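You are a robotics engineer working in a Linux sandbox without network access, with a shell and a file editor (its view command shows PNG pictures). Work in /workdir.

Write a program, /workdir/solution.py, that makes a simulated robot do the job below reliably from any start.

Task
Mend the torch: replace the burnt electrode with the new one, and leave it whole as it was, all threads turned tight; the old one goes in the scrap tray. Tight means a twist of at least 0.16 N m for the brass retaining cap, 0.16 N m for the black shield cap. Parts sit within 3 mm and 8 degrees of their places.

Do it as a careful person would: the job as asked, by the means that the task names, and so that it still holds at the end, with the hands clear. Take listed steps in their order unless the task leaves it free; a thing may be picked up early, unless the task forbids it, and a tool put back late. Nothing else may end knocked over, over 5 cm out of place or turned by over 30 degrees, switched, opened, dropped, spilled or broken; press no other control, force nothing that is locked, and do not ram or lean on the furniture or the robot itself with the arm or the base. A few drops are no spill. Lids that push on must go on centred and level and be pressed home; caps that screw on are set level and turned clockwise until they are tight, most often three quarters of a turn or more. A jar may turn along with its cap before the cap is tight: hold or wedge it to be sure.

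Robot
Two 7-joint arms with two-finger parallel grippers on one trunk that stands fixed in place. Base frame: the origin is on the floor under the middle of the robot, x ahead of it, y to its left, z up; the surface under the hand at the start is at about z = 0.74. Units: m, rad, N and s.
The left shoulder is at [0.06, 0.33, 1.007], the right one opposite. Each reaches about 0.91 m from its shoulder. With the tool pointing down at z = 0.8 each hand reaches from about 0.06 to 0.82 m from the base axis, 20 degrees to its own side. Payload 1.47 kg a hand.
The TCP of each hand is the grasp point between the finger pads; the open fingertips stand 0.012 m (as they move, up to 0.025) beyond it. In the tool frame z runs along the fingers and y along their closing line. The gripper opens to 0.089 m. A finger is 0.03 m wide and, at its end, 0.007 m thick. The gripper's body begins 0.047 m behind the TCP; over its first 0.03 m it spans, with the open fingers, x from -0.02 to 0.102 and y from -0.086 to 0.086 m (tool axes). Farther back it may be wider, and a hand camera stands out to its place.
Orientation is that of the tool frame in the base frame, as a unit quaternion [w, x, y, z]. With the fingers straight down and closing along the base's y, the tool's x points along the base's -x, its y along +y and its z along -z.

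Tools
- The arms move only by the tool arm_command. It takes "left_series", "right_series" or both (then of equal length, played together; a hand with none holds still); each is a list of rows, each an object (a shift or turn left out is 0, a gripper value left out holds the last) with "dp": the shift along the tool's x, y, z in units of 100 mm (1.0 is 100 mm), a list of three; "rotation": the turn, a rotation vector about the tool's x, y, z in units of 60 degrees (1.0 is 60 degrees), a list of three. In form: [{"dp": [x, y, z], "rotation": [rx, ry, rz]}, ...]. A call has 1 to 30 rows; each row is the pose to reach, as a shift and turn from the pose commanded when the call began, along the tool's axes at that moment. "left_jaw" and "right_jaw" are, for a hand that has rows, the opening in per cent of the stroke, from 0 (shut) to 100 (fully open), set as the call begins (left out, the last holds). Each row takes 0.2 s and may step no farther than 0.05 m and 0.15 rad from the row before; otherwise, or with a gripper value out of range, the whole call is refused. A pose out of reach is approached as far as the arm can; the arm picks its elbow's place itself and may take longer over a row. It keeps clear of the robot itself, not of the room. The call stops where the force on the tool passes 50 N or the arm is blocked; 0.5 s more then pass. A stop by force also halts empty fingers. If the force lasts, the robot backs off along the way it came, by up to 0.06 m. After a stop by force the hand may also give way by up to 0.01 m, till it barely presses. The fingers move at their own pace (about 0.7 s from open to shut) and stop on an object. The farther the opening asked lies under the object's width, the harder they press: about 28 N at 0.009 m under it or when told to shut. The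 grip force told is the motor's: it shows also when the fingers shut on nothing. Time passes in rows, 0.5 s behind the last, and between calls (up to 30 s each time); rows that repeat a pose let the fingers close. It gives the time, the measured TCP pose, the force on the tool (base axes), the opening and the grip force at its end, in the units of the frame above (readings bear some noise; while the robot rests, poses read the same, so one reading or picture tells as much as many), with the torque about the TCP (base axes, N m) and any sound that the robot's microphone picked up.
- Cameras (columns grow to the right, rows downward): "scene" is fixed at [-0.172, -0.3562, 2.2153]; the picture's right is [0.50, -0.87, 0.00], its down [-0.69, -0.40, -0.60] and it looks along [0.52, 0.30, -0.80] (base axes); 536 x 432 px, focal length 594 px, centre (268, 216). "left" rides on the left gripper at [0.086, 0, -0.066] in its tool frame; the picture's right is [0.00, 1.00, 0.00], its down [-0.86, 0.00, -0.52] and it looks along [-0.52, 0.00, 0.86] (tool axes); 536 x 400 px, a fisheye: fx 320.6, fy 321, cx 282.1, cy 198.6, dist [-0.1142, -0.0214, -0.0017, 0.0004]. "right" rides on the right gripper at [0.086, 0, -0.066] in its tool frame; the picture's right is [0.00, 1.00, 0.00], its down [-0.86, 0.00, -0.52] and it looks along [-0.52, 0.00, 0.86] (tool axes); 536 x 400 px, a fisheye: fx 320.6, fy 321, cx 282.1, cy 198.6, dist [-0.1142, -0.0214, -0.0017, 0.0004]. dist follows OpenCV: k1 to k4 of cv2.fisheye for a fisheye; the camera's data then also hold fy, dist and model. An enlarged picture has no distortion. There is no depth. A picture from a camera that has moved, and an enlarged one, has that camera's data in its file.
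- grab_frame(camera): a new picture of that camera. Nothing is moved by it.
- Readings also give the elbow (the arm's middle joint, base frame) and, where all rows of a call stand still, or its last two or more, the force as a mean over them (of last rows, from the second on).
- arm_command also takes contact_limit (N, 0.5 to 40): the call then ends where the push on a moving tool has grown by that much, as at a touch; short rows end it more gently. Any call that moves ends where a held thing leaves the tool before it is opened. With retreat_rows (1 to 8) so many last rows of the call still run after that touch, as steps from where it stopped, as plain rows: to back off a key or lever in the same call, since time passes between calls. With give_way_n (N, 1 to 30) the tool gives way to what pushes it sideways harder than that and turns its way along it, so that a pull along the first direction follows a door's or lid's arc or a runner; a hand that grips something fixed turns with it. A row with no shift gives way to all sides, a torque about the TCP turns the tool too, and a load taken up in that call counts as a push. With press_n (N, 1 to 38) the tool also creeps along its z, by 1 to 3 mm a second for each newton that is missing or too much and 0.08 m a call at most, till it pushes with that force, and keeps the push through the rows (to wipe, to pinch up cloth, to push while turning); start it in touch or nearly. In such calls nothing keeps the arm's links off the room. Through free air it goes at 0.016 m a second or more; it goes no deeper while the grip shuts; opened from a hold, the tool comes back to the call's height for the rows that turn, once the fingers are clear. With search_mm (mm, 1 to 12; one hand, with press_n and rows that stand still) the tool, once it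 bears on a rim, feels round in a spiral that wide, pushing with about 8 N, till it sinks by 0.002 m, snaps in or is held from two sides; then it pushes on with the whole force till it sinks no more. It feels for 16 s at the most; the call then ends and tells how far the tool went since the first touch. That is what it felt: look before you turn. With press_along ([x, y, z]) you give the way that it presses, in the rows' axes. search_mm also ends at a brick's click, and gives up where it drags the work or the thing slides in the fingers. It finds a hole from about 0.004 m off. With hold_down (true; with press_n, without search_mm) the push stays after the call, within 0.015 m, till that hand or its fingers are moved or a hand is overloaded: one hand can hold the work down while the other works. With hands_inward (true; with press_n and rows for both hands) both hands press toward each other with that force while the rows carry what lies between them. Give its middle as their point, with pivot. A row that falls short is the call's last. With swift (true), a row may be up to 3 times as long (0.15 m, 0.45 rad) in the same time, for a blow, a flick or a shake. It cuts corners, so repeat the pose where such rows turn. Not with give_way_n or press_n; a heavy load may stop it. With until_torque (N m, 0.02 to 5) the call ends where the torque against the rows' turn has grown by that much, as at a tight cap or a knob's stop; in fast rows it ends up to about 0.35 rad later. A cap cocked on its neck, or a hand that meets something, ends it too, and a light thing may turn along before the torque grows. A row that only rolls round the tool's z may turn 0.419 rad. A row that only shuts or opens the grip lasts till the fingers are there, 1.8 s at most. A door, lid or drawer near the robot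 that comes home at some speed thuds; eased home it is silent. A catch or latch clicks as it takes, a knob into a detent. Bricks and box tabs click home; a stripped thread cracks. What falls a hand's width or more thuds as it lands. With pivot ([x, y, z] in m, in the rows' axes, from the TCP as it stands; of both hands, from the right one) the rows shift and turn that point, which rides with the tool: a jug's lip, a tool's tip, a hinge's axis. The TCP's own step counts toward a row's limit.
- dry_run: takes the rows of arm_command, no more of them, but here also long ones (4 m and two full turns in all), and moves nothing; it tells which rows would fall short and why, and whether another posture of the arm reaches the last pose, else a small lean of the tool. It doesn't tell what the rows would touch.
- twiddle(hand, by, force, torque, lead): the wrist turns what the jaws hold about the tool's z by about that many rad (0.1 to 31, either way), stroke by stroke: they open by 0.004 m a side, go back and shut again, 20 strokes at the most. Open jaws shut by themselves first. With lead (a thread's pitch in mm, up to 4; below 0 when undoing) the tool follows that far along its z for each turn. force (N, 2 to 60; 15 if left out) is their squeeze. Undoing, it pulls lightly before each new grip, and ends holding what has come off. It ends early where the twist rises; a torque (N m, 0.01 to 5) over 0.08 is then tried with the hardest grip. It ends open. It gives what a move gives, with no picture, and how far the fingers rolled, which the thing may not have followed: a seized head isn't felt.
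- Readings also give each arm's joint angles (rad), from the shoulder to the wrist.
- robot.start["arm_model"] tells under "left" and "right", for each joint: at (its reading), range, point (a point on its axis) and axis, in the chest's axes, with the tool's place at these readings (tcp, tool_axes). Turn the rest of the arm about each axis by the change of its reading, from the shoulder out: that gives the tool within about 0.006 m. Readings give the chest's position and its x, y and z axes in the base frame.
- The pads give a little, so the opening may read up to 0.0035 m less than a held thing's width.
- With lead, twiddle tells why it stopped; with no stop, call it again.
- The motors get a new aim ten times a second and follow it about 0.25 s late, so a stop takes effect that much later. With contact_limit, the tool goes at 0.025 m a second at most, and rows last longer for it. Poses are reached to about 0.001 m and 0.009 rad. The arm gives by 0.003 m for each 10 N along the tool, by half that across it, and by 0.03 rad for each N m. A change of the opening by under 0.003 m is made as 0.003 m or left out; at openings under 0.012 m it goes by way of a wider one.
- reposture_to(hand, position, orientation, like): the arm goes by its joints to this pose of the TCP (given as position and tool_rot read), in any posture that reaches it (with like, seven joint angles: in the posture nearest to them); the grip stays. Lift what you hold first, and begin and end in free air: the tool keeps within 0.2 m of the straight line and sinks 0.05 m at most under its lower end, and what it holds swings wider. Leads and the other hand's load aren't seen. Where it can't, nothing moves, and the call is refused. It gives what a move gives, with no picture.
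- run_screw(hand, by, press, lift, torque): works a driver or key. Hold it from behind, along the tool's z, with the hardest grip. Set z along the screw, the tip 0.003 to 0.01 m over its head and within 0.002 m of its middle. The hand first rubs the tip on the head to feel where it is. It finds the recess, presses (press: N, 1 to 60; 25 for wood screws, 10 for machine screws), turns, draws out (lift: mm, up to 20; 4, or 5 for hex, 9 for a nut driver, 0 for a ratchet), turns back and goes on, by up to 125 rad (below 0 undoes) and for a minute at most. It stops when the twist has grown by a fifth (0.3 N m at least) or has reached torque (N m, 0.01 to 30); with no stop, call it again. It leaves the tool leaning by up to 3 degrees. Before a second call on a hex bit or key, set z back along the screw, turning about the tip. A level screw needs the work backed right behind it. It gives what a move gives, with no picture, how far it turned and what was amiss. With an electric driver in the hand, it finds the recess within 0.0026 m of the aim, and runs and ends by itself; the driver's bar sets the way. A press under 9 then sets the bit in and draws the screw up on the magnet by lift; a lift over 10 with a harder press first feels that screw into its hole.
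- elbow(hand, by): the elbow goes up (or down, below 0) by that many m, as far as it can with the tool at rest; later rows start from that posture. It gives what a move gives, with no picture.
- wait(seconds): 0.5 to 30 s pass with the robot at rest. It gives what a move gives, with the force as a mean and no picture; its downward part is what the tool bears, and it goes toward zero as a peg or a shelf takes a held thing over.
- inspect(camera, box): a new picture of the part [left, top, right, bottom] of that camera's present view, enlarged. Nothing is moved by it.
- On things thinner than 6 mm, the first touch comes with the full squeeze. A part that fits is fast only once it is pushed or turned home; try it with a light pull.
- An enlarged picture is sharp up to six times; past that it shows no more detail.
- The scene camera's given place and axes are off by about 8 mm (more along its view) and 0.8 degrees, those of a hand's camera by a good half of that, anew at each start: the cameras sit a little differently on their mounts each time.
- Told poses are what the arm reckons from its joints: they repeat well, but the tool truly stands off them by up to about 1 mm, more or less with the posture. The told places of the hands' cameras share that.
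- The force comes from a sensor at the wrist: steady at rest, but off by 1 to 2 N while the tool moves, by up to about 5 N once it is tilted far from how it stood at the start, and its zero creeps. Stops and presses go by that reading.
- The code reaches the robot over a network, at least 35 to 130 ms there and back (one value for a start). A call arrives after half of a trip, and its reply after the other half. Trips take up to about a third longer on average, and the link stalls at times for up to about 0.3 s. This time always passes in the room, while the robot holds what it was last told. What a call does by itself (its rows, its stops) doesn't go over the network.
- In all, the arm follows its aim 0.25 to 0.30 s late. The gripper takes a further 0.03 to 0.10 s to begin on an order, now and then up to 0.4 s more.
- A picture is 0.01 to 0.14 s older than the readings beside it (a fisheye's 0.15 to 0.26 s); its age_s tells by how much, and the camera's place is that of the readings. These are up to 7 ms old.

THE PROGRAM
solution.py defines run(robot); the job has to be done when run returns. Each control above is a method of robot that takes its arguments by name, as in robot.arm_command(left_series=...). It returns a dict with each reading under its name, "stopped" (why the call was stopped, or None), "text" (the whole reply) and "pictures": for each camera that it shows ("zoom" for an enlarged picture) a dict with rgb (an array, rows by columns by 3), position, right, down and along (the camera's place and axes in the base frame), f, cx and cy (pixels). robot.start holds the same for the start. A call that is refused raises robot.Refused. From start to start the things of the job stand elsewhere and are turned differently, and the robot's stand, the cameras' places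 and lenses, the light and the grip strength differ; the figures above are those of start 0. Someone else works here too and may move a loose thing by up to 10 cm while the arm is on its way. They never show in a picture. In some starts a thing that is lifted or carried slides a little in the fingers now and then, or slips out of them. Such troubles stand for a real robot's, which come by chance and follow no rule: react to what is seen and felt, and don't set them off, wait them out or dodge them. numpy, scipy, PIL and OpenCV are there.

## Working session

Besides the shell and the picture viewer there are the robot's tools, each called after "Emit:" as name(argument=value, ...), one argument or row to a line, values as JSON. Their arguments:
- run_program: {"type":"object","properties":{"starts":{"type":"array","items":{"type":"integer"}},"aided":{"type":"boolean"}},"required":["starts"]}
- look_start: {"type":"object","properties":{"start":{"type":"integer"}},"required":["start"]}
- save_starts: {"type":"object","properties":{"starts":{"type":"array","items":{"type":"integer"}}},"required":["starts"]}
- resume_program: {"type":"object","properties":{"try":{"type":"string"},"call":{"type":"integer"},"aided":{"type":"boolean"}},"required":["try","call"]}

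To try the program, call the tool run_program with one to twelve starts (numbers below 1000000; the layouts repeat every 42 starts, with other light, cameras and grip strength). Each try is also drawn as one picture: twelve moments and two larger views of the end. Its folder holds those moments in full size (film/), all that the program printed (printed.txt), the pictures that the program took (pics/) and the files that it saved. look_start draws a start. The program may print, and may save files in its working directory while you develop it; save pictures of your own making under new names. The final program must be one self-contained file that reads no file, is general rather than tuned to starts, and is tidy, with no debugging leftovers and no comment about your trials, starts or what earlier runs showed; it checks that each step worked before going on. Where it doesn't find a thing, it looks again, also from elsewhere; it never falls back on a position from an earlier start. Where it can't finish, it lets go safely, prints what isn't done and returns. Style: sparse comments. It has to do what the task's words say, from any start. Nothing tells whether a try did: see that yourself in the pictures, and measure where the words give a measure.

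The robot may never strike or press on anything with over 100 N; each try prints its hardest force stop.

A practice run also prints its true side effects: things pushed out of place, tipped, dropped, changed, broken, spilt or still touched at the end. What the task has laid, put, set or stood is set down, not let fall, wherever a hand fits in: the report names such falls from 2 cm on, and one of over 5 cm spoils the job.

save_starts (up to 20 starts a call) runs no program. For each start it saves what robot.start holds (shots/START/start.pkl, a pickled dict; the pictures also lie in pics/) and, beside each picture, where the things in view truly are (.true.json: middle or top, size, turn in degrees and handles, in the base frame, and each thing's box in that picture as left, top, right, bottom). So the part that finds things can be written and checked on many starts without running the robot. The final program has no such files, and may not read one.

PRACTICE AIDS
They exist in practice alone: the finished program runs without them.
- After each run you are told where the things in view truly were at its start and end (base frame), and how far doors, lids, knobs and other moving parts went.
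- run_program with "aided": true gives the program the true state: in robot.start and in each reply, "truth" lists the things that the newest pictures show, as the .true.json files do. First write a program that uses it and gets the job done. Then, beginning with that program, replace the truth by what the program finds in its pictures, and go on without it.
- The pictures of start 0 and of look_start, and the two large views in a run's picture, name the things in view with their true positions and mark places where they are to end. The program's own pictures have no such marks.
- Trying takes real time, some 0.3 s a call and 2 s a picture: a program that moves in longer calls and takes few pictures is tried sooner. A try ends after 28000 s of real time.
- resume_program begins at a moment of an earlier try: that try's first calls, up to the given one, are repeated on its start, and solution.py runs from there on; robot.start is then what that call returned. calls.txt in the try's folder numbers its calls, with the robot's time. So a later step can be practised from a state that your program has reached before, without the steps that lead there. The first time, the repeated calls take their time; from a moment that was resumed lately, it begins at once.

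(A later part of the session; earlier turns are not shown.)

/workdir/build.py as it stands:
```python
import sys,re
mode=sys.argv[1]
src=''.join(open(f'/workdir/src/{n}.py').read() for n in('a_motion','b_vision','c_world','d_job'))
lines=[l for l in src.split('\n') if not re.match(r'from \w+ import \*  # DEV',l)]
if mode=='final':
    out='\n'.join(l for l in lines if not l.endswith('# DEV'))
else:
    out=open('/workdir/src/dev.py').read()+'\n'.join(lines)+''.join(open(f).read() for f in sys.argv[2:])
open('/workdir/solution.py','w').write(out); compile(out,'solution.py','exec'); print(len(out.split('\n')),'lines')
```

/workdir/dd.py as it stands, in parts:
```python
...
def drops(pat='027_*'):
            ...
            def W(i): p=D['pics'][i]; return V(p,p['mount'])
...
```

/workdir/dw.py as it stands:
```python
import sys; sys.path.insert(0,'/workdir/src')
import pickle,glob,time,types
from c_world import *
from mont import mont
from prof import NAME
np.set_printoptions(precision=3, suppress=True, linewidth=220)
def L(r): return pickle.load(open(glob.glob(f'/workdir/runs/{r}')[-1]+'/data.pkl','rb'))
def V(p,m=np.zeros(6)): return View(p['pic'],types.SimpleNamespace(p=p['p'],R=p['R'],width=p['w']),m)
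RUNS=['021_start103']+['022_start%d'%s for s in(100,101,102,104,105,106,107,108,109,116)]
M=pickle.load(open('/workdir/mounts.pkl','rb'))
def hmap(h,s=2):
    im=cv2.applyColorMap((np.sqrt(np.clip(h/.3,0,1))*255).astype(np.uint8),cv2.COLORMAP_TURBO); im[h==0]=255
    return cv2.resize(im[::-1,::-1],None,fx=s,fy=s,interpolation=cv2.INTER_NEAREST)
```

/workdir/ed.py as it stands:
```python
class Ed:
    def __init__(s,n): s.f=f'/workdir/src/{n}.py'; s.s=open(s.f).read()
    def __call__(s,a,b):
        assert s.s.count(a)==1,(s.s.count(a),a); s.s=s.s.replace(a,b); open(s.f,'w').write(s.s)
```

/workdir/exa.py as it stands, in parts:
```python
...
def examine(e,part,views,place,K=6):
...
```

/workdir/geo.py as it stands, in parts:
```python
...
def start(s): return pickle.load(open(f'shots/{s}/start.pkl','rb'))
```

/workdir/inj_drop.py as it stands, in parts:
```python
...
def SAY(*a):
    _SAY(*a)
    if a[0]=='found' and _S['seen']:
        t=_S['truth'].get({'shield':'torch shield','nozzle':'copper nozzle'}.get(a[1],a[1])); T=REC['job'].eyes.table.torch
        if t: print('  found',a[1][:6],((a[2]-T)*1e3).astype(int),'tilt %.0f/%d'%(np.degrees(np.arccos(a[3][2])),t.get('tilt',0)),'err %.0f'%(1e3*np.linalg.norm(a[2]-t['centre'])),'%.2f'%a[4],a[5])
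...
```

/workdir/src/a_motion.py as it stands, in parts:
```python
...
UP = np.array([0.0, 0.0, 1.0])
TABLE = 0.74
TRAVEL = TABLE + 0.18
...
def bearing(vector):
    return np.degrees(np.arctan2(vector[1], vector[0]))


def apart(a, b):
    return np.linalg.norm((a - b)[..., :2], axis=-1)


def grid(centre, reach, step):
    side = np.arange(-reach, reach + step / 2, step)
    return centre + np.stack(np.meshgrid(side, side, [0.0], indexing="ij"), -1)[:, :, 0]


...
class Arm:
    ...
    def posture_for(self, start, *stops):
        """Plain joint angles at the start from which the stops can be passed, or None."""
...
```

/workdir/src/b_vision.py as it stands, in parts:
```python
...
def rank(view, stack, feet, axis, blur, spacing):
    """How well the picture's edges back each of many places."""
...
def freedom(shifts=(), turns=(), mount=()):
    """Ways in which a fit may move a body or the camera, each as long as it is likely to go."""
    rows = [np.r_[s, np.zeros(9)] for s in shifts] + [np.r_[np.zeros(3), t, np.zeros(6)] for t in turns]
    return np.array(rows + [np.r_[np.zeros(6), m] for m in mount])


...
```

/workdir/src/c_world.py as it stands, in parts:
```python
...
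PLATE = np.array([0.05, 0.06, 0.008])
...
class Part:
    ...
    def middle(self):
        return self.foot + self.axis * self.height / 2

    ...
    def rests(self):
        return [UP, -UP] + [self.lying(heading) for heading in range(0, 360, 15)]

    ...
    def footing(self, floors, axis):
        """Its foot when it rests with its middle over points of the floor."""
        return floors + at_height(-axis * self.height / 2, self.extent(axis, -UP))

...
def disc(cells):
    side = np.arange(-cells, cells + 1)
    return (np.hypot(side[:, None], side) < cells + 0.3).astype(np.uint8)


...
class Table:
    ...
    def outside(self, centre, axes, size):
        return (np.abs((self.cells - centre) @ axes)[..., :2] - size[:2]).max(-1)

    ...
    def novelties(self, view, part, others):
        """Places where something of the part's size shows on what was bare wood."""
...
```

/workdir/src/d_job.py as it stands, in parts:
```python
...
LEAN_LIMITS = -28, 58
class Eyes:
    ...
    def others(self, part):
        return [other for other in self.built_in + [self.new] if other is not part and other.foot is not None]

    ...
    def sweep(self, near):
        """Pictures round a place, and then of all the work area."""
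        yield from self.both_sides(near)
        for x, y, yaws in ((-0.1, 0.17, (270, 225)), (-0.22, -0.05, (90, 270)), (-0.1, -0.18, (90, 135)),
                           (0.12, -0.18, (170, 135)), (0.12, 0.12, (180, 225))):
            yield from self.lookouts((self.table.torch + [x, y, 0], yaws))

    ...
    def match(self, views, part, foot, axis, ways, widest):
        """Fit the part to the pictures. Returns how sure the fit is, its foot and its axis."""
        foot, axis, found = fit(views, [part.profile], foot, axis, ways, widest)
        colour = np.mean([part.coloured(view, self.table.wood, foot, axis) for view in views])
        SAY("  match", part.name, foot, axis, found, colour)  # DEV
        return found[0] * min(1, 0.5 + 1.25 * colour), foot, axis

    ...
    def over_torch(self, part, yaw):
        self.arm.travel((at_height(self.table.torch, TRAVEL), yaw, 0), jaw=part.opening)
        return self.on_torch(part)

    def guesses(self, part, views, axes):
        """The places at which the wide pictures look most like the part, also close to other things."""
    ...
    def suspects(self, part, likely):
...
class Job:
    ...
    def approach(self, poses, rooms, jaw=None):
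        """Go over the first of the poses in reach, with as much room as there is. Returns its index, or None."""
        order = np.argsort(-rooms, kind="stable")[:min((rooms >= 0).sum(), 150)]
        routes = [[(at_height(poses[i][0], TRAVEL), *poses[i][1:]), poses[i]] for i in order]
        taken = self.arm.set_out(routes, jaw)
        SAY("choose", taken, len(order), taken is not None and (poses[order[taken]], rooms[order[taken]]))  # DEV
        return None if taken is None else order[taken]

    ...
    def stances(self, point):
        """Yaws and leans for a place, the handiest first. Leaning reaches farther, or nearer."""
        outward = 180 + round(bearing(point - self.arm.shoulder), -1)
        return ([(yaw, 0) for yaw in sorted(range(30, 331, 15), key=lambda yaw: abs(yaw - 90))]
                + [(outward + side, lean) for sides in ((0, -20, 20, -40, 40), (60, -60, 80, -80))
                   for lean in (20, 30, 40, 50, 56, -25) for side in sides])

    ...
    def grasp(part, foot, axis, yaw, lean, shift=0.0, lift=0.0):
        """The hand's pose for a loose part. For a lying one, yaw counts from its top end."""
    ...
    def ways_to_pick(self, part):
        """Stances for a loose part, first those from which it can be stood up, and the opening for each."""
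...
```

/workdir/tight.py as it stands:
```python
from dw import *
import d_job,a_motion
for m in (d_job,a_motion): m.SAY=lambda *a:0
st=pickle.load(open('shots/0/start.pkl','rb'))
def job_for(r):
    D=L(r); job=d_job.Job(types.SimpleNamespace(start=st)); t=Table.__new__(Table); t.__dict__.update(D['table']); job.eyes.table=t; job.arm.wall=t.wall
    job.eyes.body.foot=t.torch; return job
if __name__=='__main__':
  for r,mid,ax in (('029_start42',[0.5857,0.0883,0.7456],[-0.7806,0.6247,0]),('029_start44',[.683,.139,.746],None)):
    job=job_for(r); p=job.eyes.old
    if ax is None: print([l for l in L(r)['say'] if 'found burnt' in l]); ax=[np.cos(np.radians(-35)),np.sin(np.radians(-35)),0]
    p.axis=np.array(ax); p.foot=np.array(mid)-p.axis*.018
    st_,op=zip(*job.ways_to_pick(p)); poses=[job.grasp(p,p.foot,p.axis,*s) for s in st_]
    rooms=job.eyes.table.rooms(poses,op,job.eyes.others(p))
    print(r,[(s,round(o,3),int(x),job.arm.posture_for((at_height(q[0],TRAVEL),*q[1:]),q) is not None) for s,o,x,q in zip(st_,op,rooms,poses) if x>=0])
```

View /workdir/v/a.png

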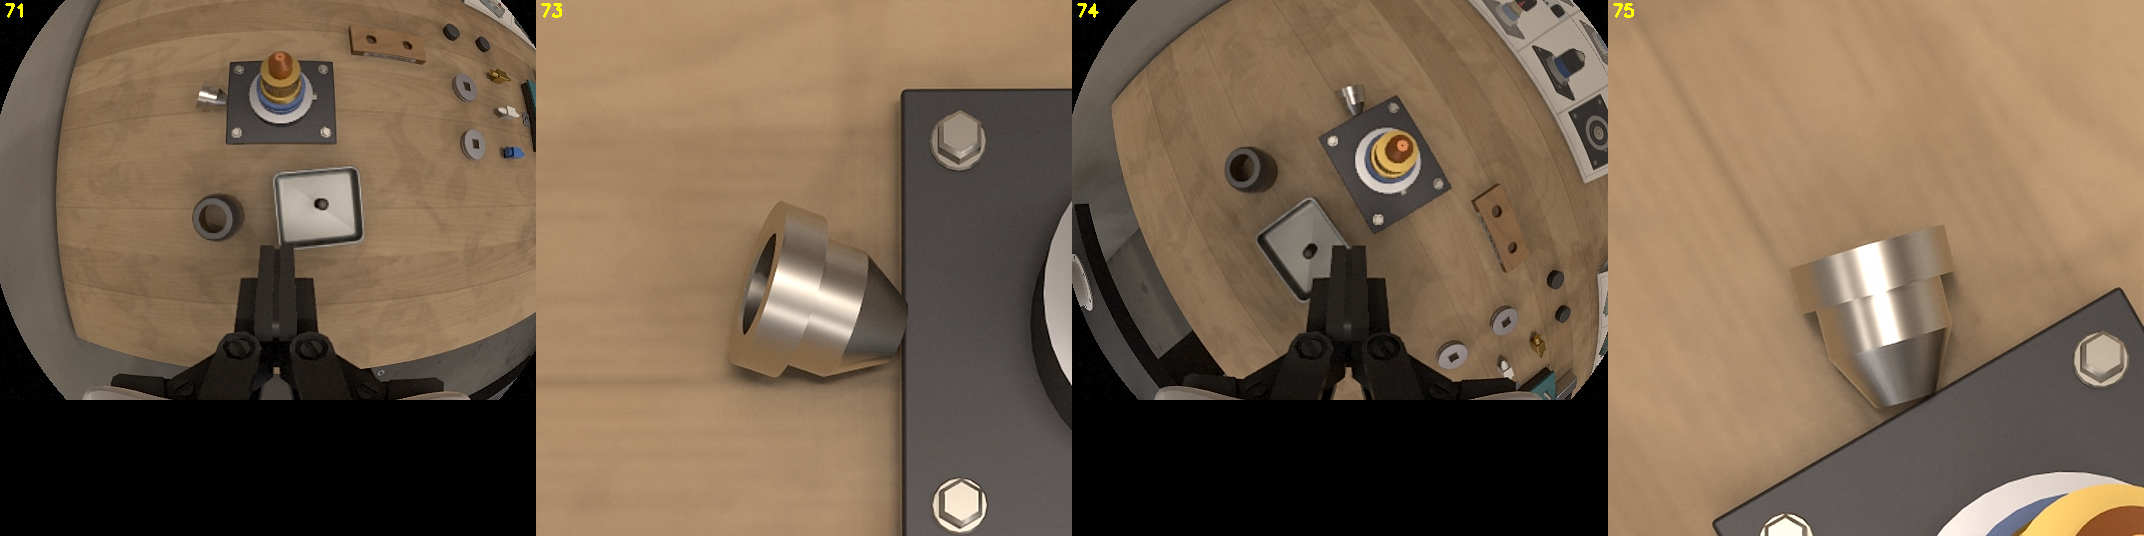

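```bash
cd /workdir && cat dd.py exa.py | head -60; cat > exd.py <<'EOF'
from tight import *
def eyes_for(r):
    job=job_for(r); return job.eyes
r='030_start51'; D=L(r); e=eyes_for(r); part=e.shield
views=[V(D['pics'][i],D['pics'][i]['mount']) for i in (73,75)]
place=np.array([.7044,.2897,.74])
floors=e.table.floors(grid(place,0.024,0.002).reshape(-1,3))
for axis in part.rests():
    feet=part.footing(floors,axis); out=[]
    for blur in (5,9):
        sc=sum(rank(v,[part.profile],feet,axis,blur,0.0025) for v in views); t=time.time()
        turns = [] if abs(axis[2]) > 0.9 else [UP * 0.1, np.cross(UP, axis) * 0.03]
        m=e.match(views,part,feet[sc.argmax()],axis,freedom(np.eye(3)[:2]*0.002,turns),20)
        out+=['%.3f'%sc.max(),feet[sc.argmax()][:2],'%.2f'%m[0],'%.2fs'%(time.time()-t)]
    print('%4.0f'%bearing(axis),*out)
EOF
python exd.py
```

```text
from dw import *
from d_job import *
import d_job
d_job.SAY=lambda *a:None
def drops(pat='027_*'):
    for f in sorted(glob.glob('/workdir/runs/'+pat)):
        r=f.split('/')[-1]; D=L(r)
        t=Table.__new__(Table); t.__dict__.update(D['table'])
        for d in D.get('drops',[]):
            if not d['truth'] or d['truth']['centre'][2]<.7: continue
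            e=Eyes(None,None); e.table=t
            P={p.name:p for p in e.built_in+[e.new]}
            for n,foot,axis in d['others']: P[n].foot,P[n].axis=foot,axis
            part=P[{'torch shield':'shield','copper nozzle':'nozzle'}.get(d['name'],d['name'])]
            def W(i): p=D['pics'][i]; return V(p,p['mount'])
            yield types.SimpleNamespace(run=r,e=e,t=t,part=part,near=d['near'],c=np.array(d['truth']['centre']),tilt=d['truth'].get('tilt',0),D=D,d=d,W=W,
              wide=list(range(d['first'],d['second'])),zooms=[i for i in range(d['third'],d['end']) if 'dist' not in D['pics'][i]['pic']])
from dd import *
def examine(e,part,views,place,K=6):
    t=e.table; heights=t.heights(e.others(part))
    floors=grid(at_height(place,TABLE),.02,.002).reshape(-1,3)
    cands=[]
    for axis in part.rests():
        feet=floors+at_height(-axis*part.height/2,part.extent(axis,-UP))
        sc=sum(rank(v,[part.profile],feet,axis,5,.0025) for v in views)
        cands.append((sc.max(),feet[sc.argmax()],axis))
    cands.sort(key=lambda c:-c[0]); fits=[]
    for sc,foot,axis in cands[:K]:
        lying=abs(axis[2])<.9
        turns=[UP*.1,np.cross(UP,axis)*.03] if lying else []
        f,a,found=fit(views,[part.profile],foot,axis,freedom(np.diag([.002,.002,.0007]),turns),20 if lying else 12)
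        col=np.mean([part.coloured(v,t.wood,f,a) for v in views])
        fits.append((found[0]*min(1,.5+1.25*col),f,a,col,sc))
    return sorted(fits,key=lambda f:-f[0])
if __name__=='__main__':
  for k,s in enumerate(drops()):
    vs=[s.W(i) for i in s.zooms]
    if not vs: print(k,'no zoom'); continue
    t0=time.time(); F=examine(s.e,s.part,vs,s.c+[.006,-.005,0]); dt=time.time()-t0
    b=F[0]; m=b[1]+b[2]*s.part.height/2
    rival=max([f[0] for f in F if f[2]@b[2]<.8],default=0)
    neg={p.name[:5]:round(examine(s.e,p,vs,s.c,3)[0][0],2) for p in (s.e.new,s.e.old,s.e.nozzle,s.e.brass,s.e.shield,s.e.cap) if p is not s.part}
    w=max(neg,key=neg.get)
    print(k,s.part.name[:9],len(vs),'tilt',s.tilt,'->%.0f'%np.degrees(np.arccos(b[2][2])),'err',((m-s.c)*1e3).round(1),'sure %.2f col %.2f rival %.2f'%(b[0],b[3],rival),'neg',w,neg[w],'%.1fs'%dt)
   0 0.382 [0.704 0.29 ] 0.16 0.13s 0.352 [0.704 0.29 ] 0.16 0.12s
-180 0.399 [0.7   0.286] 0.19 0.11s 0.349 [0.7   0.286] 0.19 0.10s
   0 0.482 [0.696 0.286] 0.22 0.11s 0.447 [0.694 0.288] 0.23 0.12s
  15 0.474 [0.694 0.286] 0.20 0.12s 0.428 [0.694 0.286] 0.20 0.12s
  30 0.289 [0.692 0.284] 0.19 0.12s 0.268 [0.694 0.284] 0.19 0.12s
  45 0.252 [0.676 0.281] 0.11 0.12s 0.219 [0.676 0.281] 0.11 0.12s
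  60 0.211 [0.675 0.277] 0.13 0.12s 0.174 [0.675 0.277] 0.13 0.11s
  75 0.189 [0.725 0.275] 0.17 0.12s 0.170 [0.725 0.273] 0.25 0.11s
  90 0.296 [0.72  0.273] 0.29 0.11s 0.254 [0.722 0.273] 0.29 0.11s
 105 0.311 [0.714 0.273] 0.28 0.11s 0.287 [0.714 0.273] 0.28 0.12s
 120 0.422 [0.71  0.279] 0.20 0.12s 0.372 [0.708 0.279] 0.19 0.12s
 135 0.550 [0.711 0.281] 0.21 0.12s 0.504 [0.709 0.281] 0.21 0.12s
 150 0.553 [0.709 0.282] 0.21 0.12s 0.506 [0.707 0.282] 0.18 0.12s
 165 0.485 [0.703 0.284] 0.16 0.11s 0.451 [0.703 0.284] 0.16 0.11s
 180 0.429 [0.695 0.286] 0.16 0.11s 0.405 [0.697 0.284] 0.14 0.11s
-165 0.263 [0.697 0.286] 0.16 0.11s 0.244 [0.695 0.286] 0.10 0.11s
-150 0.148 [0.719 0.289] 0.09 0.11s 0.122 [0.721 0.289] 0.08 0.12s
-135 0.110 [0.739 0.294] 0.07 0.11s 0.095 [0.739 0.294] 0.07 0.12s
-120 0.077 [0.736 0.298] 0.07 0.12s 0.036 [0.736 0.286] 0.07 0.12s
-105 0.358 [0.704 0.3  ] 0.54 0.12s 0.129 [0.704 0.3  ] 0.54 0.11s
 -90 0.106 [0.702 0.3  ] 0.54 0.11s 0.047 [0.702 0.3  ] 0.54 0.11s
 -75 0.046 [0.697 0.3  ] 0.54 0.11s 0.028 [0.725 0.28 ] 0.11 0.11s
 -60 0.137 [0.685 0.296] 0.11 0.12s 0.122 [0.673 0.288] 0.09 0.12s
 -45 0.256 [0.692 0.292] 0.18 0.11s 0.222 [0.702 0.288] 0.19 0.11s
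 -30 0.426 [0.702 0.287] 0.22 0.11s 0.400 [0.702 0.287] 0.22 0.12s
 -15 0.521 [0.7   0.286] 0.23 0.12s 0.472 [0.7   0.286] 0.23 0.11s
```

```bash
cd /workdir && sed -i 's/F=examine(s.e,s.part,vs,s.c+\[.006,-.005,0\])/F=examine(s.e,s.part,vs,s.c+[.006,-.005,0],26)/; s/examine(s.e,p,vs,s.c,3)/examine(s.e,p,vs,s.c,26)/' exa.py && nproc && cat > exe.py <<'EOF'
from exa import *
from multiprocessing import Pool
cv2.setNumThreads(1)
S=list(drops())
def one(k):
    s=S[k]; vs=[s.W(i) for i in s.zooms]
    if not vs: return ''
    F=examine(s.e,s.part,vs,s.c+[.006,-.005,0],26); b=F[0]; m=b[1]+b[2]*s.part.height/2
    neg={p.name[:5]:round(examine(s.e,p,vs,s.c,26)[0][0],2) for p in (s.e.new,s.e.old,s.e.nozzle,s.e.brass,s.e.shield,s.e.cap) if p is not s.part}
    w=max(neg,key=neg.get)
    return '%s t%d e%.0f %.2f|%s %.2f'%(s.part.name[:5],s.tilt,1e3*np.linalg.norm(m-s.c),b[0],w,neg[w])
with Pool(4) as p: print(';  '.join(sorted(p.map(one,range(len(S))))))
EOF
OMP_NUM_THREADS=1 timeout 560 python exe.py
```

```text
2
;  black t0 e29 0.00|new e 0.00;  black t0 e29 0.00|new e 0.00;  black t0 e29 0.00|new e 0.00;  black t90 e0 0.72|burnt 0.37;  black t90 e29 0.00|new e 0.00;  black t90 e29 0.00|new e 0.00;  black t90 e29 0.00|new e 0.00;  brass t180 e25 0.21|black 0.29;  brass t180 e27 0.16|burnt 0.33;  brass t180 e34 0.02|nozzl 0.03;  brass t90 e1 0.72|shiel 0.36;  brass t90 e21 0.06|shiel 0.14;  brass t90 e26 0.04|shiel 0.10;  burnt t90 e1 0.64|new e 0.32;  burnt t90 e25 0.34|brass 0.28;  burnt t90 e36 0.00|new e 0.00;  burnt t90 e47 0.07|black 0.09;  burnt t90 e9 0.72|new e 0.36;  new e t90 e12 0.10|burnt 0.22;  new e t90 e30 0.00|black 0.14;  new e t90 e31 0.00|burnt 0.00;  nozzl t0 e21 0.14|black 0.29;  nozzl t0 e25 0.00|new e 0.00;  nozzl t97 e1 0.62|new e 0.35;  nozzl t97 e28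 0.02|shiel 0.09;  nozzl t97 e40 0.08|shiel 0.28;  shiel t0 e1 0.86|brass 0.17;  shiel t0 e21 0.15|black 0.15;  shiel t0 e29 0.00|new e 0.00;  shiel t0 e32 0.15|burnt 0.17;  shiel t108 e29 0.00|new e 0.00;  shiel t108 e39 0.03|black 0.05
```

```bash
cd /workdir && python - <<'EOF'
from tight import *
import json
job=job_for('030_start55'); arm=job.arm
for wall in (.492,.595):
  arm.wall=wall; print('wall',wall)
  for y in np.arange(wall-.2,-.15,-.04):
    print('%5.2f'%y,''.join('#' if arm.posture_for((np.array([x,y,TRAVEL]),90,0),(np.array([x,y,.77]),90,0)) is not None else '.' for x in np.arange(.3,.85,.02)), ''.join('#' if .37<apart(np.array([x,y,0]),arm.shoulder)<.66 else '.' for x in np.arange(.3,.85,.02)))
EOF
cat layouts.py | head -20; python layouts.py 2>/dev/null | head -50
```

```text
wall 0.492
 0.29 ......#################..... .......##############.......
 0.25 ......#################..... .......##############.......
 0.21 .....##################..... ......###############.......
 0.17 .....##################..... .....################.......
 0.13 ...###################...... ....################........
 0.09 ..###################....... ...################.........
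 0.05 #####################....... .#################..........
 0.01 ####################........ #################...........
-0.03 ###################......... ################............
-0.07 #################........... ###############.............
-0.11 ################............ #############...............
-0.15 ##############.............. ###########.................
wall 0.595
 0.39 ......#################..... .......##############.......
 0.35 ......#################..... .......##############.......
 0.32 ......#################..... .......##############.......
 0.28 ......#################..... .......##############.......
 0.24 ......#################..... ......###############.......
 0.20 .....##################..... ......###############.......
 0.16 ....##################...... .....###############........
 0.12 ...###################...... ....################........
 0.08 .####################....... ..#################.........
 0.04 ####################........ ##################..........
-0.00 ###################......... #################...........
-0.04 ##################.......... ################............
-0.08 #################........... ##############..............
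-0.12 ###############............. ############................
import json,numpy as np,glob
def things(s):
    t={}
    for f in glob.glob(f'shots/{s}/pics/*.true.json'):
        for x in json.load(open(f))['things']: t.setdefault(x['name'],x)
    return t
if __name__=='__main__':
  for s in range(42):
    t=things(s); T=np.array(t['black shield cap']['centre'][:2]); 
    if 'new electrode' not in t: print(s,T,'no electrode in view'); continue
    E=np.array(t['new electrode']['centre'][:2]); Y=np.array(t['scrap tray']['centre'][:2]) if 'scrap tray' in t else T*np.nan
    near=sorted((np.linalg.norm(np.array(x['centre'][:2])-E),n) for n,x in t.items() if 'centre' in x and n not in('new electrode','torch shield'))[:2]
    print(s,T,'E-T',(E-T).round(3),'L %.3f R %.3f'%(np.linalg.norm(E-[.06,.33]),np.linalg.norm(E-[.06,-.33])),'tray',(Y-T).round(2),'L %.3f'%np.linalg.norm(Y-[.06,.33]),[(round(d,3),n) for d,n in near])
0 [0.65 0.16] E-T [ 0.04  -0.172] L 0.717 R 0.706 tray [-0.04 -0.13] L 0.626 [(np.float64(0.091), 'scrap tray'), (np.float64(0.11), 'drive roll')]
1 [0.6  0.21] E-T [0.076 0.   ] L 0.628 R 0.819 tray [ 0.01 -0.14] L 0.607 [(np.float64(0.076), 'black shield cap'), (np.float64(0.157), 'scrap tray')]
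2 [0.6  0.16] E-T [0.049 0.086] L 0.595 R 0.824 tray [nan nan] L nan [(np.float64(0.099), 'black shield cap'), (np.float64(0.346), 'drive roll')]
3 [0.65 0.21] E-T [ 0.141 -0.041] L 0.749 R 0.885 tray [nan nan] L nan [(np.float64(0.147), 'black shield cap'), (np.float64(0.275), 'drive roll')]
4 [0.6  0.16] E-T [-0.013  0.088] L 0.533 R 0.782 tray [-0.01 -0.13] L 0.610 [(np.float64(0.089), 'black shield cap'), (np.float64(0.218), 'scrap tray')]
5 [0.6  0.16] E-T [-0.072 -0.054] L 0.519 R 0.640 tray [-0.01 -0.15] L 0.620 [(np.float64(0.09), 'black shield cap'), (np.float64(0.117), 'scrap tray')]
6 [0.65 0.16] E-T [ 0.141 -0.146] L 0.796 R 0.808 tray [-0.06 -0.13] L 0.611 [(np.float64(0.198), 'brass wire guide'), (np.float64(0.2), 'scrap tray')]
7 [0.7  0.26] E-T [ 0.141 -0.103] L 0.800 R 0.920 tray [-0.1  -0.14] L 0.577 [(np.float64(0.175), 'black shield cap'), (np.float64(0.232), 'drive roll')]
8 [0.6  0.21] E-T [ 0.094 -0.269] L 0.744 R 0.689 tray [0.11 0.01] L 0.663 [(np.float64(0.1), 'white wire guide'), (np.float64(0.136), 'drive roll')]
9 [0.7  0.21] E-T [ 0.009 -0.071] L 0.677 R 0.801 tray [-0.12 -0.04] L 0.545 [(np.float64(0.072), 'black shield cap'), (np.float64(0.132), 'scrap tray')]
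10 [0.55 0.16] E-T [ 0.189 -0.165] L 0.757 R 0.753 tray [-0.03 -0.15] L 0.564 [(np.float64(0.101), 'black roll knob'), (np.float64(0.203), 'brass wire guide')]
11 [0.55 0.16] E-T [ 0.107 -0.017] L 0.626 R 0.762 tray [-0.09 -0.13] L 0.495 [(np.float64(0.108), 'black shield cap'), (np.float64(0.228), 'scrap tray')]
12 [0.65 0.16] E-T [0.12  0.038] L 0.722 R 0.885 tray [-0.05 -0.14] L 0.622 [(np.float64(0.126), 'black shield cap'), (np.float64(0.243), 'scrap tray')]
13 [0.55 0.16] E-T [ 0.097 -0.039] L 0.623 R 0.740 tray [ 0.   -0.14] L 0.583 [(np.float64(0.105), 'black shield cap'), (np.float64(0.139), 'scrap tray')]
14 [0.6  0.26] E-T [-0.045  0.101] L 0.496 R 0.850 tray [-0.05 -0.15] L 0.537 [(np.float64(0.111), 'black shield cap'), (np.float64(0.25), 'scrap tray')]
15 [0.55 0.16] E-T [ 0.118 -0.107] L 0.668 R 0.719 tray [ 0.13 -0.02] L 0.653 [(np.float64(0.086), 'scrap tray'), (np.float64(0.159), 'black shield cap')]
16 [0.7  0.16] E-T [0.017 0.09 ] L 0.662 R 0.876 tray [-0.09 -0.15] L 0.636 [(np.float64(0.092), 'black shield cap'), (np.float64(0.263), 'scrap tray')]
17 [0.6  0.16] E-T [0.097 0.022] L 0.654 R 0.817 tray [-0.01 -0.15] L 0.618 [(np.float64(0.099), 'black shield cap'), (np.float64(0.203), 'scrap tray')]
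18 [0.65 0.26] E-T [ 0.014 -0.111] L 0.631 R 0.771 tray [-0.07 -0.15] L 0.568 [(np.float64(0.09), 'scrap tray'), (np.float64(0.112), 'black shield cap')]
19 [0.55 0.16] E-T [ 0.036 -0.125] L 0.603 R 0.640 tray [-0.09 -0.14] L 0.508 [(np.float64(0.121), 'scrap tray'), (np.float64(0.13), 'black shield cap')]
20 [0.55 0.16] E-T [0.147 0.038] L 0.651 R 0.827 tray [-0.03 -0.14] L 0.556 [(np.float64(0.152), 'black shield cap'), (np.float64(0.245), 'scrap tray')]
21 [0.55 0.16] E-T [ 0.161 -0.204] L 0.751 R 0.711 tray [-0.01 -0.16] L 0.585 [(np.float64(0.053), 'black roll knob'), (np.float64(0.155), 'brass wire guide')]
22 [0.65 0.26] E-T [ 0.154 -0.047] L 0.753 R 0.921 tray [-0.02 -0.15] L 0.606 [(np.float64(0.161), 'black shield cap'), (np.float64(0.202), 'scrap tray')]
23 [0.7  0.21] E-T [0.075 0.05 ] L 0.718 R 0.927 tray [nan nan] L nan [(np.float64(0.09), 'black shield cap')]
24 [0.7  0.21] E-T [ 0.101 -0.036] L 0.757 R 0.896 tray [-0.04 -0.14] L 0.652 [(np.float64(0.107), 'black shield cap'), (np.float64(0.179), 'scrap tray')]
25 [0.55 0.16] E-T [ 0.083 -0.05 ] L 0.614 R 0.722 tray [-0.05 -0.14] L 0.540 [(np.float64(0.097), 'black shield cap'), (np.float64(0.158), 'scrap tray')]
26 [0.7  0.21] E-T [-0.139 -0.089] L 0.543 R 0.674 tray [nan nan] L nan [(np.float64(0.165), 'black shield cap'), (np.float64(0.187), 'drive roll')]
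27 [0.6  0.16] E-T [ 0.101 -0.011] L 0.666 R 0.800 tray [-0.05 -0.14] L 0.574 [(np.float64(0.102), 'black shield cap'), (np.float64(0.201), 'scrap tray')]
28 [0.7  0.26] E-T [ 0.013 -0.095] L 0.674 R 0.819 tray [nan nan] L nan [(np.float64(0.096), 'black shield cap')]
29 [0.6  0.26] E-T [-0.011 -0.118] L 0.561 R 0.709 tray [-0.09 -0.13] L 0.491 [(np.float64(0.082), 'scrap tray'), (np.float64(0.119), 'black shield cap')]
30 [0.7  0.26] E-T [ 0.09  -0.217] L 0.784 R 0.820 tray [nan nan] L nan [(np.float64(0.179), 'blue wire guide'), (np.float64(0.235), 'black shield cap')]
31 [0.55 0.16] E-T [ 0.005 -0.116] L 0.572 R 0.620 tray [-0.11 -0.03] L 0.428 [(np.float64(0.116), 'black shield cap'), (np.float64(0.139), 'drive roll')]
32 [0.7  0.26] E-T [ 0.204 -0.103] L 0.862 R 0.974 tray [-0.06 -0.12] L 0.608 [(np.float64(0.229), 'black shield cap'), (np.float64(0.268), 'scrap tray')]
33 [0.6  0.21] E-T [ 0.094 -0.017] L 0.649 R 0.822 tray [-0.08 -0.14] L 0.530 [(np.float64(0.096), 'black shield cap'), (np.float64(0.216), 'scrap tray')]
34 [0.55 0.16] E-T [-0.101 -0.052] L 0.448 R 0.586 tray [nan nan] L nan [(np.float64(0.114), 'black shield cap'), (np.float64(0.205), 'drive roll')]
35 [0.65 0.16] E-T [-0.02   0.092] L 0.575 R 0.815 tray [-0.07 -0.12] L 0.595 [(np.float64(0.094), 'black shield cap'), (np.float64(0.213), 'scrap tray')]
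36 [0.65 0.21] E-T [ 0.045 -0.197] L 0.710 R 0.722 tray [-0.13 -0.09] L 0.510 [(np.float64(0.099), 'drive roll'), (np.float64(0.136), 'white wire guide')]
37 [0.7  0.21] E-T [-0.017 -0.089] L 0.657 R 0.769 tray [-0.11 -0.07] L 0.561 [(np.float64(0.091), 'black shield cap'), (np.float64(0.098), 'scrap tray')]
38 [0.7  0.16] E-T [ 0.115 -0.032] L 0.782 R 0.883 tray [-0.04 -0.14] L 0.673 [(np.float64(0.119), 'black shield cap'), (np.float64(0.189), 'scrap tray')]
39 [0.65 0.16] E-T [ 0.032 -0.101] L 0.678 R 0.734 tray [-0.08 -0.1 ] L 0.576 [(np.float64(0.106), 'black shield cap'), (np.float64(0.111), 'scrap tray')]
40 [0.55 0.16] E-T [0.112 0.011] L 0.623 R 0.783 tray [-0.08 -0.15] L 0.516 [(np.float64(0.113), 'black shield cap'), (np.float64(0.251), 'scrap tray')]
41 [0.6  0.26] E-T [ 0.024 -0.145] L 0.604 R 0.718 tray [-0.13 -0.05] L 0.430 [(np.float64(0.121), 'drive roll'), (np.float64(0.147), 'black shield cap')]
```

```bash
cd /workdir && python - <<'EOF'
from ed import Ed
c=Ed('c_world')
c('''    def heights(self, parts):
        # Small things are taken to be low, large ones to rise like the leaning cards.
''','''    def heights(self, parts, small=0.03):
        # Small things are taken to be low, large ones to rise like the leaning cards.
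''')
c('''np.clip(2 * run + (self.cells[..., 1] > self.wall), 0.03, 0.3)''','''np.clip(2 * run + (self.cells[..., 1] > self.wall), small, 0.3)''')
c('''        """For each pose of the hand, by how many cells (up to 3) it clears things; -1 where it meets them."""
        heights, rooms = self.heights(parts), []
        heights[heights == 0] = -0.002
        grown = TABLE + np.dstack([cv2.dilate(heights, disc(cells)) for cells in range(4)])
''','''        """The room for each pose of the hand: 0 for none, 1 if the small things are flat, and so on up to AMPLE."""
        heights, rooms = self.heights(parts), []
        grown = np.dstack([self.heights(parts, 0.018)] + [cv2.dilate(heights, disc(cells)) for cells in range(AMPLE - 1)])
        grown = TABLE + np.where(grown > 0, grown, -0.002)
''')
c('''.all(0).sum() - 1)''','''.all(0).sum())''')
c('''TRAY_FLOOR = 0.004
''','''TRAY_FLOOR = 0.004
AMPLE = 5
''')
c('''        tops, rays, hidden = cv2.dilate(heights, disc(2)), view.eye - spots, heights > 0
''','''        tops, rays = cv2.dilate(heights, disc(2)), view.eye - spots
        hidden = (heights > 0) | (cv2.dilate(np.uint8(self.large), disc(5)) > 0) | ~self.bench
''')
c('''        self.blocked &= self.outside(torch, np.eye(3), PLATE) > 0.01
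''','''        self.blocked &= self.outside(torch, np.eye(3), PLATE) > 0.01
        self.bench = (self.cells[..., 1] < self.wall - 0.04) & (self.cells[..., 0] < torch[0] + 0.27)
''')
d=Ed('d_job')
d('''if self.table else [3] * len(poses)''','''if self.table else [AMPLE] * len(poses)''')
d('''if room == 3]''','''if room == AMPLE]''')
d(''' < 0.01) & (shown > 1)]''',''' < 0.01) & (shown > 1) & table.bench]''')
d('''        starts, fits = [], [(0, None, None)]
        for axis in part.rests() if views else ():
            feet = part.footing(floors, axis)
            scores = sum(rank(view, [part.profile], feet, axis, 5, 0.0025) for view in views)
            starts.append((scores.max(), feet[scores.argmax()], axis))
        for _, foot, axis in sorted(starts, key=lambda start: -start[0])[:6]:
''','''        fits = [(0, None, None)]
        for axis in part.rests() if views else ():
            feet = part.footing(floors, axis)
            foot = feet[sum(rank(view, [part.profile], feet, axis, 5, 0.0025) for view in views).argmax()]
''')
d('''        yield from (place for place in likely if place[2] < TABLE + 0.06)
        views = []
        for view in self.sweep(likely[0]):
            views.append(view)
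            yield from self.table.novelties(view, part, self.others(part))
        if len(views) > 1:
            yield from self.guesses(part, views, part.rests())
''','''        """Places to examine. A likely one may come up again, as the part may still have been rolling."""
        yield from (place for place in likely if place[2] < TABLE + 0.06)
        views, seen = [], [self.table.torch]
        for view in self.sweep(likely[0]):
            views.append(view)
            places = self.table.novelties(view, part, self.others(part))
            for place in places + (self.guesses(part, views[-3:], part.rests()) if len(views) > 1 else []):
                if (apart(np.array(seen), place) < 0.02).sum() < 1 + len(views) // 5:
                    seen.append(place)
                    yield place
''')
d('''        best, seen = (0, None, None), [self.table.torch]
        for place in self.suspects(part, likely):
            if apart(np.array(seen), place).min() > 0.02:
                seen.append(place)
                best = max(best, self.examine(part, place), key=lambda found: found[0])
                SAY("examined", place, best)  # DEV
                if best[0] > 0.56:
                    break
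        else:
            if self.over_torch(part, 180):
                return
        if best[0] < 0.42:
''','''        best = 0, None, None
        seen = []  # DEV
        for place in self.suspects(part, likely):
            best = max(best, self.examine(part, place), key=lambda found: found[0])
            seen.append(place); SAY("examined", place, best)  # DEV
            if best[0] > 0.5:
                break
        else:
            if self.over_torch(part, 180):
                return
        if best[0] < 0.4:
''')
d('''len(seen) - 1)  # DEV''','''len(seen))  # DEV''')
d('''min((rooms >= 0).sum(), 150)''','''min(np.count_nonzero(rooms), 150)''')
d('''foot + UP * max(part.grip, lowest), yaw''','''foot + UP * (max(part.grip, lowest) + lift), yaw''')
d('''        if part.axis[2] > 0.9:
            return [(stance, part.opening) for stance in self.stances(part.foot)]
        if part.axis[2] < -0.9:
''','''        if part.axis[2] > 0.9:
            return [((*stance, 0, lift), part.opening) for lift in (0, 0.006, 0.011) for stance in self.stances(part.foot)]
        if part.axis[2] < -0.9:
''')
d('''        for side, holds, opening in ((0, across, part.opening), (0, across, part.opening - 0.008),
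                                     (90, endwise, part.height + 0.012)):
            ways += [((side + yaw, *hold, lift), opening) for lift in lifts for hold in holds for yaw in (0, 180)]
''','''        for yaws, holds, opening in (((0, 180), across, part.opening), ((0, 180), across, part.opening - 0.008),
                                     ((90, 270), endwise, part.height + 0.012), ((20, 160, 200, 340), across, part.opening)):
            ways += [((yaw, *hold, lift), opening) for lift in lifts for hold in holds for yaw in yaws]
''')
d('''np.minimum(rooms, 3 if upright else 1)''','''np.minimum(rooms, 4 if upright else 3)''')
d('''self.eyes.others(part)), -1)''','''self.eyes.others(part)), 0)''')
d('''        good = (space > part.radius + 0.035) & (table.cells[..., 1] < self.arm.wall - 0.2)
        if part is not eyes.new and not eyes.new.in_torch:
            good &= apart(table.cells, eyes.new.foot) > 0.09
''','''        good = ((space > part.radius + 0.035) & (table.cells[..., 1] < self.arm.wall - 0.2)
                & (np.abs(apart(table.cells, self.arm.shoulder) - 0.52) < 0.16))
        for other in self.waiting + [eyes.new] * (part is not eyes.new and not eyes.new.in_torch):
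            good &= apart(table.cells, other.middle()) > 0.1
''')
EOF
grep -n "rooms\|room " src/d_job.py | cut -c1-170
python - <<'EOF'
import sys; sys.path.insert(0,'/workdir')
from tight import *
r='030_start49'; D=L(r); job=job_for(r); e=job.eyes; t=e.table; t.bench=(t.cells[...,1]<t.wall-.04)&(t.cells[...,0]<t.torch[0]+.27)
for l in D['say']:
    if 'find' in l: print(l)
w=[i for i,p in enumerate(D['pics']) if 'dist' in p['pic']]; print(w)
EOF
```

```text
56:            rooms = self.table.rooms(poses, [0] * len(poses), []) if self.table else [AMPLE] * len(poses)
57:            if self.arm.set_out([[pose] for pose, room in zip(poses, rooms) if room == AMPLE], jaw=0) is not None:
263:    def approach(self, poses, rooms, jaw=None):
264:        """Go over the first of the poses in reach, with as much room as there is. Returns its index, or None."""
265:        order = np.argsort(-rooms, kind="stable")[:min(np.count_nonzero(rooms), 150)]
268:        SAY("choose", taken, len(order), taken is not None and (poses[order[taken]], rooms[order[taken]]))  # DEV
332:        rooms = eyes.table.rooms(poses, openings, eyes.others(part))
333:        best = self.approach(poses, np.minimum(rooms, 4 if upright else 3), part.opening)
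463:            rooms = table.rooms(poses, [self.opening] * len(ways), others)
465:                rooms = np.minimum(rooms, self.rooms_to_raise(part, ways, lean))
466:            best = self.approach(poses, rooms)
475:    def rooms_to_raise(self, part, ways, lean):
476:        """For each way of laying the held part down, the room for the grasp that then stands it up."""
481:        return np.where(handy, self.eyes.table.rooms(poses, [part.opening] * len(ways), self.eyes.others(part)), 0)
488:            best = self.approach(poses, table.rooms(poses, [self.opening] * len(poses), eyes.others(part)))
[c14 p12] find new electrode [array([0.8401, 0.1561, 0.74  ])]
[c117 p26] find nozzle [array([0.7003, 0.2601, 0.92  ])]
[c139 p32] find burnt electrode [array([0.596 , 0.1155, 0.9201])]
[c207 p84] find new electrode [array([0.5722, 0.1678, 1.0115])]
[0, 1, 2, 3, 4, 5, 7, 9, 11, 13, 15, 18, 21, 24, 29, 32, 33, 34, 36, 38, 40, 42, 44, 46, 48, 50, 51, 53, 55, 57, 59, 60, 61, 62, 63, 65, 67, 68, 70, 72, 74, 79, 81, 85, 86, 88, 90, 92, 94, 95, 97, 99, 101, 103, 104, 105, 107, 109, 111, 113, 114, 116, 118, 119, 120, 122, 124, 126, 128, 130]
```

```bash
cd /workdir && python - <<'EOF'
from ed import Ed
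d=Ed('d_job')
d('''[:min(np.count_nonzero(rooms), 150)]''','''[:np.count_nonzero(rooms)]''')
from tight import *
def prep(r):
    job=job_for(r); e=job.eyes; t=e.table; t.bench=(t.cells[...,1]<t.wall-.04)&(t.cells[...,0]<t.torch[0]+.27); return job,e,t,L(r)
job,e,t,D=prep('030_start49')
for p,xy in ((e.cap,(.588,.277)),(e.shield,(.588,.356)),(e.brass,(.524,.228)),(e.nozzle,(.524,.324)),(e.new,(.841,.157))): p.foot=np.array([*xy,.74])
W=lambda i:V(D['pics'][i],D['pics'][i]['mount'])
for ids in ((33,34),(33,),):
    t0=time.time(); print([t.novelties(W(i),e.old,e.others(e.old)) for i in ids]); 
print([(i,D['pics'][i]['n']) for i in range(32,44) if 'dist' in D['pics'][i]['pic']])
t0=time.time(); print(e.guesses(e.old,[W(33),W(38)],e.old.rests()),time.time()-t0)
t0=time.time(); print(e.guesses(e.shield,[W(33),W(38),W(40)],e.shield.rests()),time.time()-t0)
job,e,t,D=prep('030_start57'); p=e.new; p.foot=np.array([.6678,.0525,.74])
st_,op=zip(*job.ways_to_pick(p)); poses=[job.grasp(p,p.foot,p.axis,*s) for s in st_]
rooms=t.rooms(poses,op,e.others(p)); print([(s,int(x)) for s,x in zip(st_,rooms) if x>0][:12], rooms.max())
job,e,t,D=prep('030_start52'); p=e.old; p.axis=np.array([-0.9548,0.2949,0]); p.foot=np.array([0.5027,0.0643,0.746])-p.axis*.018
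st_,op=zip(*job.ways_to_pick(p)); poses=[job.grasp(p,p.foot,p.axis,*s) for s in st_]
rooms=t.rooms(poses,op,e.others(p)); print([(s,int(x)) for s,x in zip(st_,rooms) if x>0][:12], rooms.max())
job,e,t,D=prep('029_start44'); p=e.old; p.axis=np.array([0.8186,-0.5744,0]); p.foot=np.array([0.6829,0.1381,0.746])-p.axis*.018
st_,op=zip(*job.ways_to_pick(p)); poses=[job.grasp(p,p.foot,p.axis,*s) for s in st_]
rooms=t.rooms(poses,op,e.others(p)); print([(s,int(x)) for s,x in zip(st_,rooms) if x>0][:12], rooms.max())
EOF
```

```text
[[array([ 0.728, -0.052,  0.74 ])], []]
[[array([ 0.728, -0.052,  0.74 ])]]
[(32, 135), (33, 140), (34, 141), (36, 142), (38, 143), (40, 144), (42, 145)]
[array([0.614, 0.106, 0.744]), array([0.702, 0.306, 0.748]), array([0.742, 0.238, 0.748]), array([0.6  , 0.068, 0.74 ])] 2.7401657104492188
[array([0.914, 0.462, 0.74 ]), array([0.66, 0.  , 0.74]), array([0.954, 0.482, 0.74 ]), array([0.918, 0.214, 0.74 ])] 10.604331493377686
[((np.float64(180.0), 20, 0, 0), 1), ((np.float64(200.0), 20, 0, 0), 1), ((np.float64(180.0), 30, 0, 0), 1), ((np.float64(200.0), 30, 0, 0), 1), ((np.float64(180.0), 40, 0, 0), 1), ((np.float64(200.0), 40, 0, 0), 1), ((np.float64(200.0), 50, 0, 0), 1), ((np.float64(200.0), 56, 0, 0), 1), ((np.float64(240.0), 56, 0, 0), 1), ((90, 0, 0, 0.006), 1), ((75, 0, 0, 0.006), 1), ((105, 0, 0, 0.006), 1)] 3
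[] 0
[] 0
```

```bash
cd /workdir && python - <<'EOF'
from ed import Ed
d=Ed('d_job')
d('''self.guesses(part, views[-3:], part.rests()) if''','''self.guesses(part, views[-3:], part.rests())[:2] if''')
d('''    def grasp(part, foot, axis, yaw, lean, shift=0.0, lift=0.0):''','''    def grasp(part, foot, axis, yaw, lean, shift=0, lift=0):''')
d('''            return [((*stance, 0, lift), part.opening) for lift in (0, 0.006, 0.011) for stance in self.stances(part.foot)]
''','''            return [((yaw, lean, 0, lift), part.opening) for yaw, lean in self.stances(part.foot)
                    for lift in ((0,) if lean else (0, 0.006, 0.011))]
''')
d('''[((yaw, lean or LEAN_LIMITS[0]), part.opening) for''','''[((yaw, lean or LEAN_LIMITS[0], 0, 0), part.opening) for''')
d('''[((0, LEAN_LIMITS[0]), part.opening)]''','''[((0, LEAN_LIMITS[0], 0, 0), part.opening)]''')
d('''        best = self.approach(poses, np.minimum(rooms, 4 if upright else 3), part.opening)
''','''        enough = [AMPLE if upright and not lean and not lift else 3 for _, lean, _, lift in stances]
        best = self.approach(poses, np.minimum(rooms, enough), part.opening)
''')
EOF
python build.py dev
```

```text
1228 lines
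```

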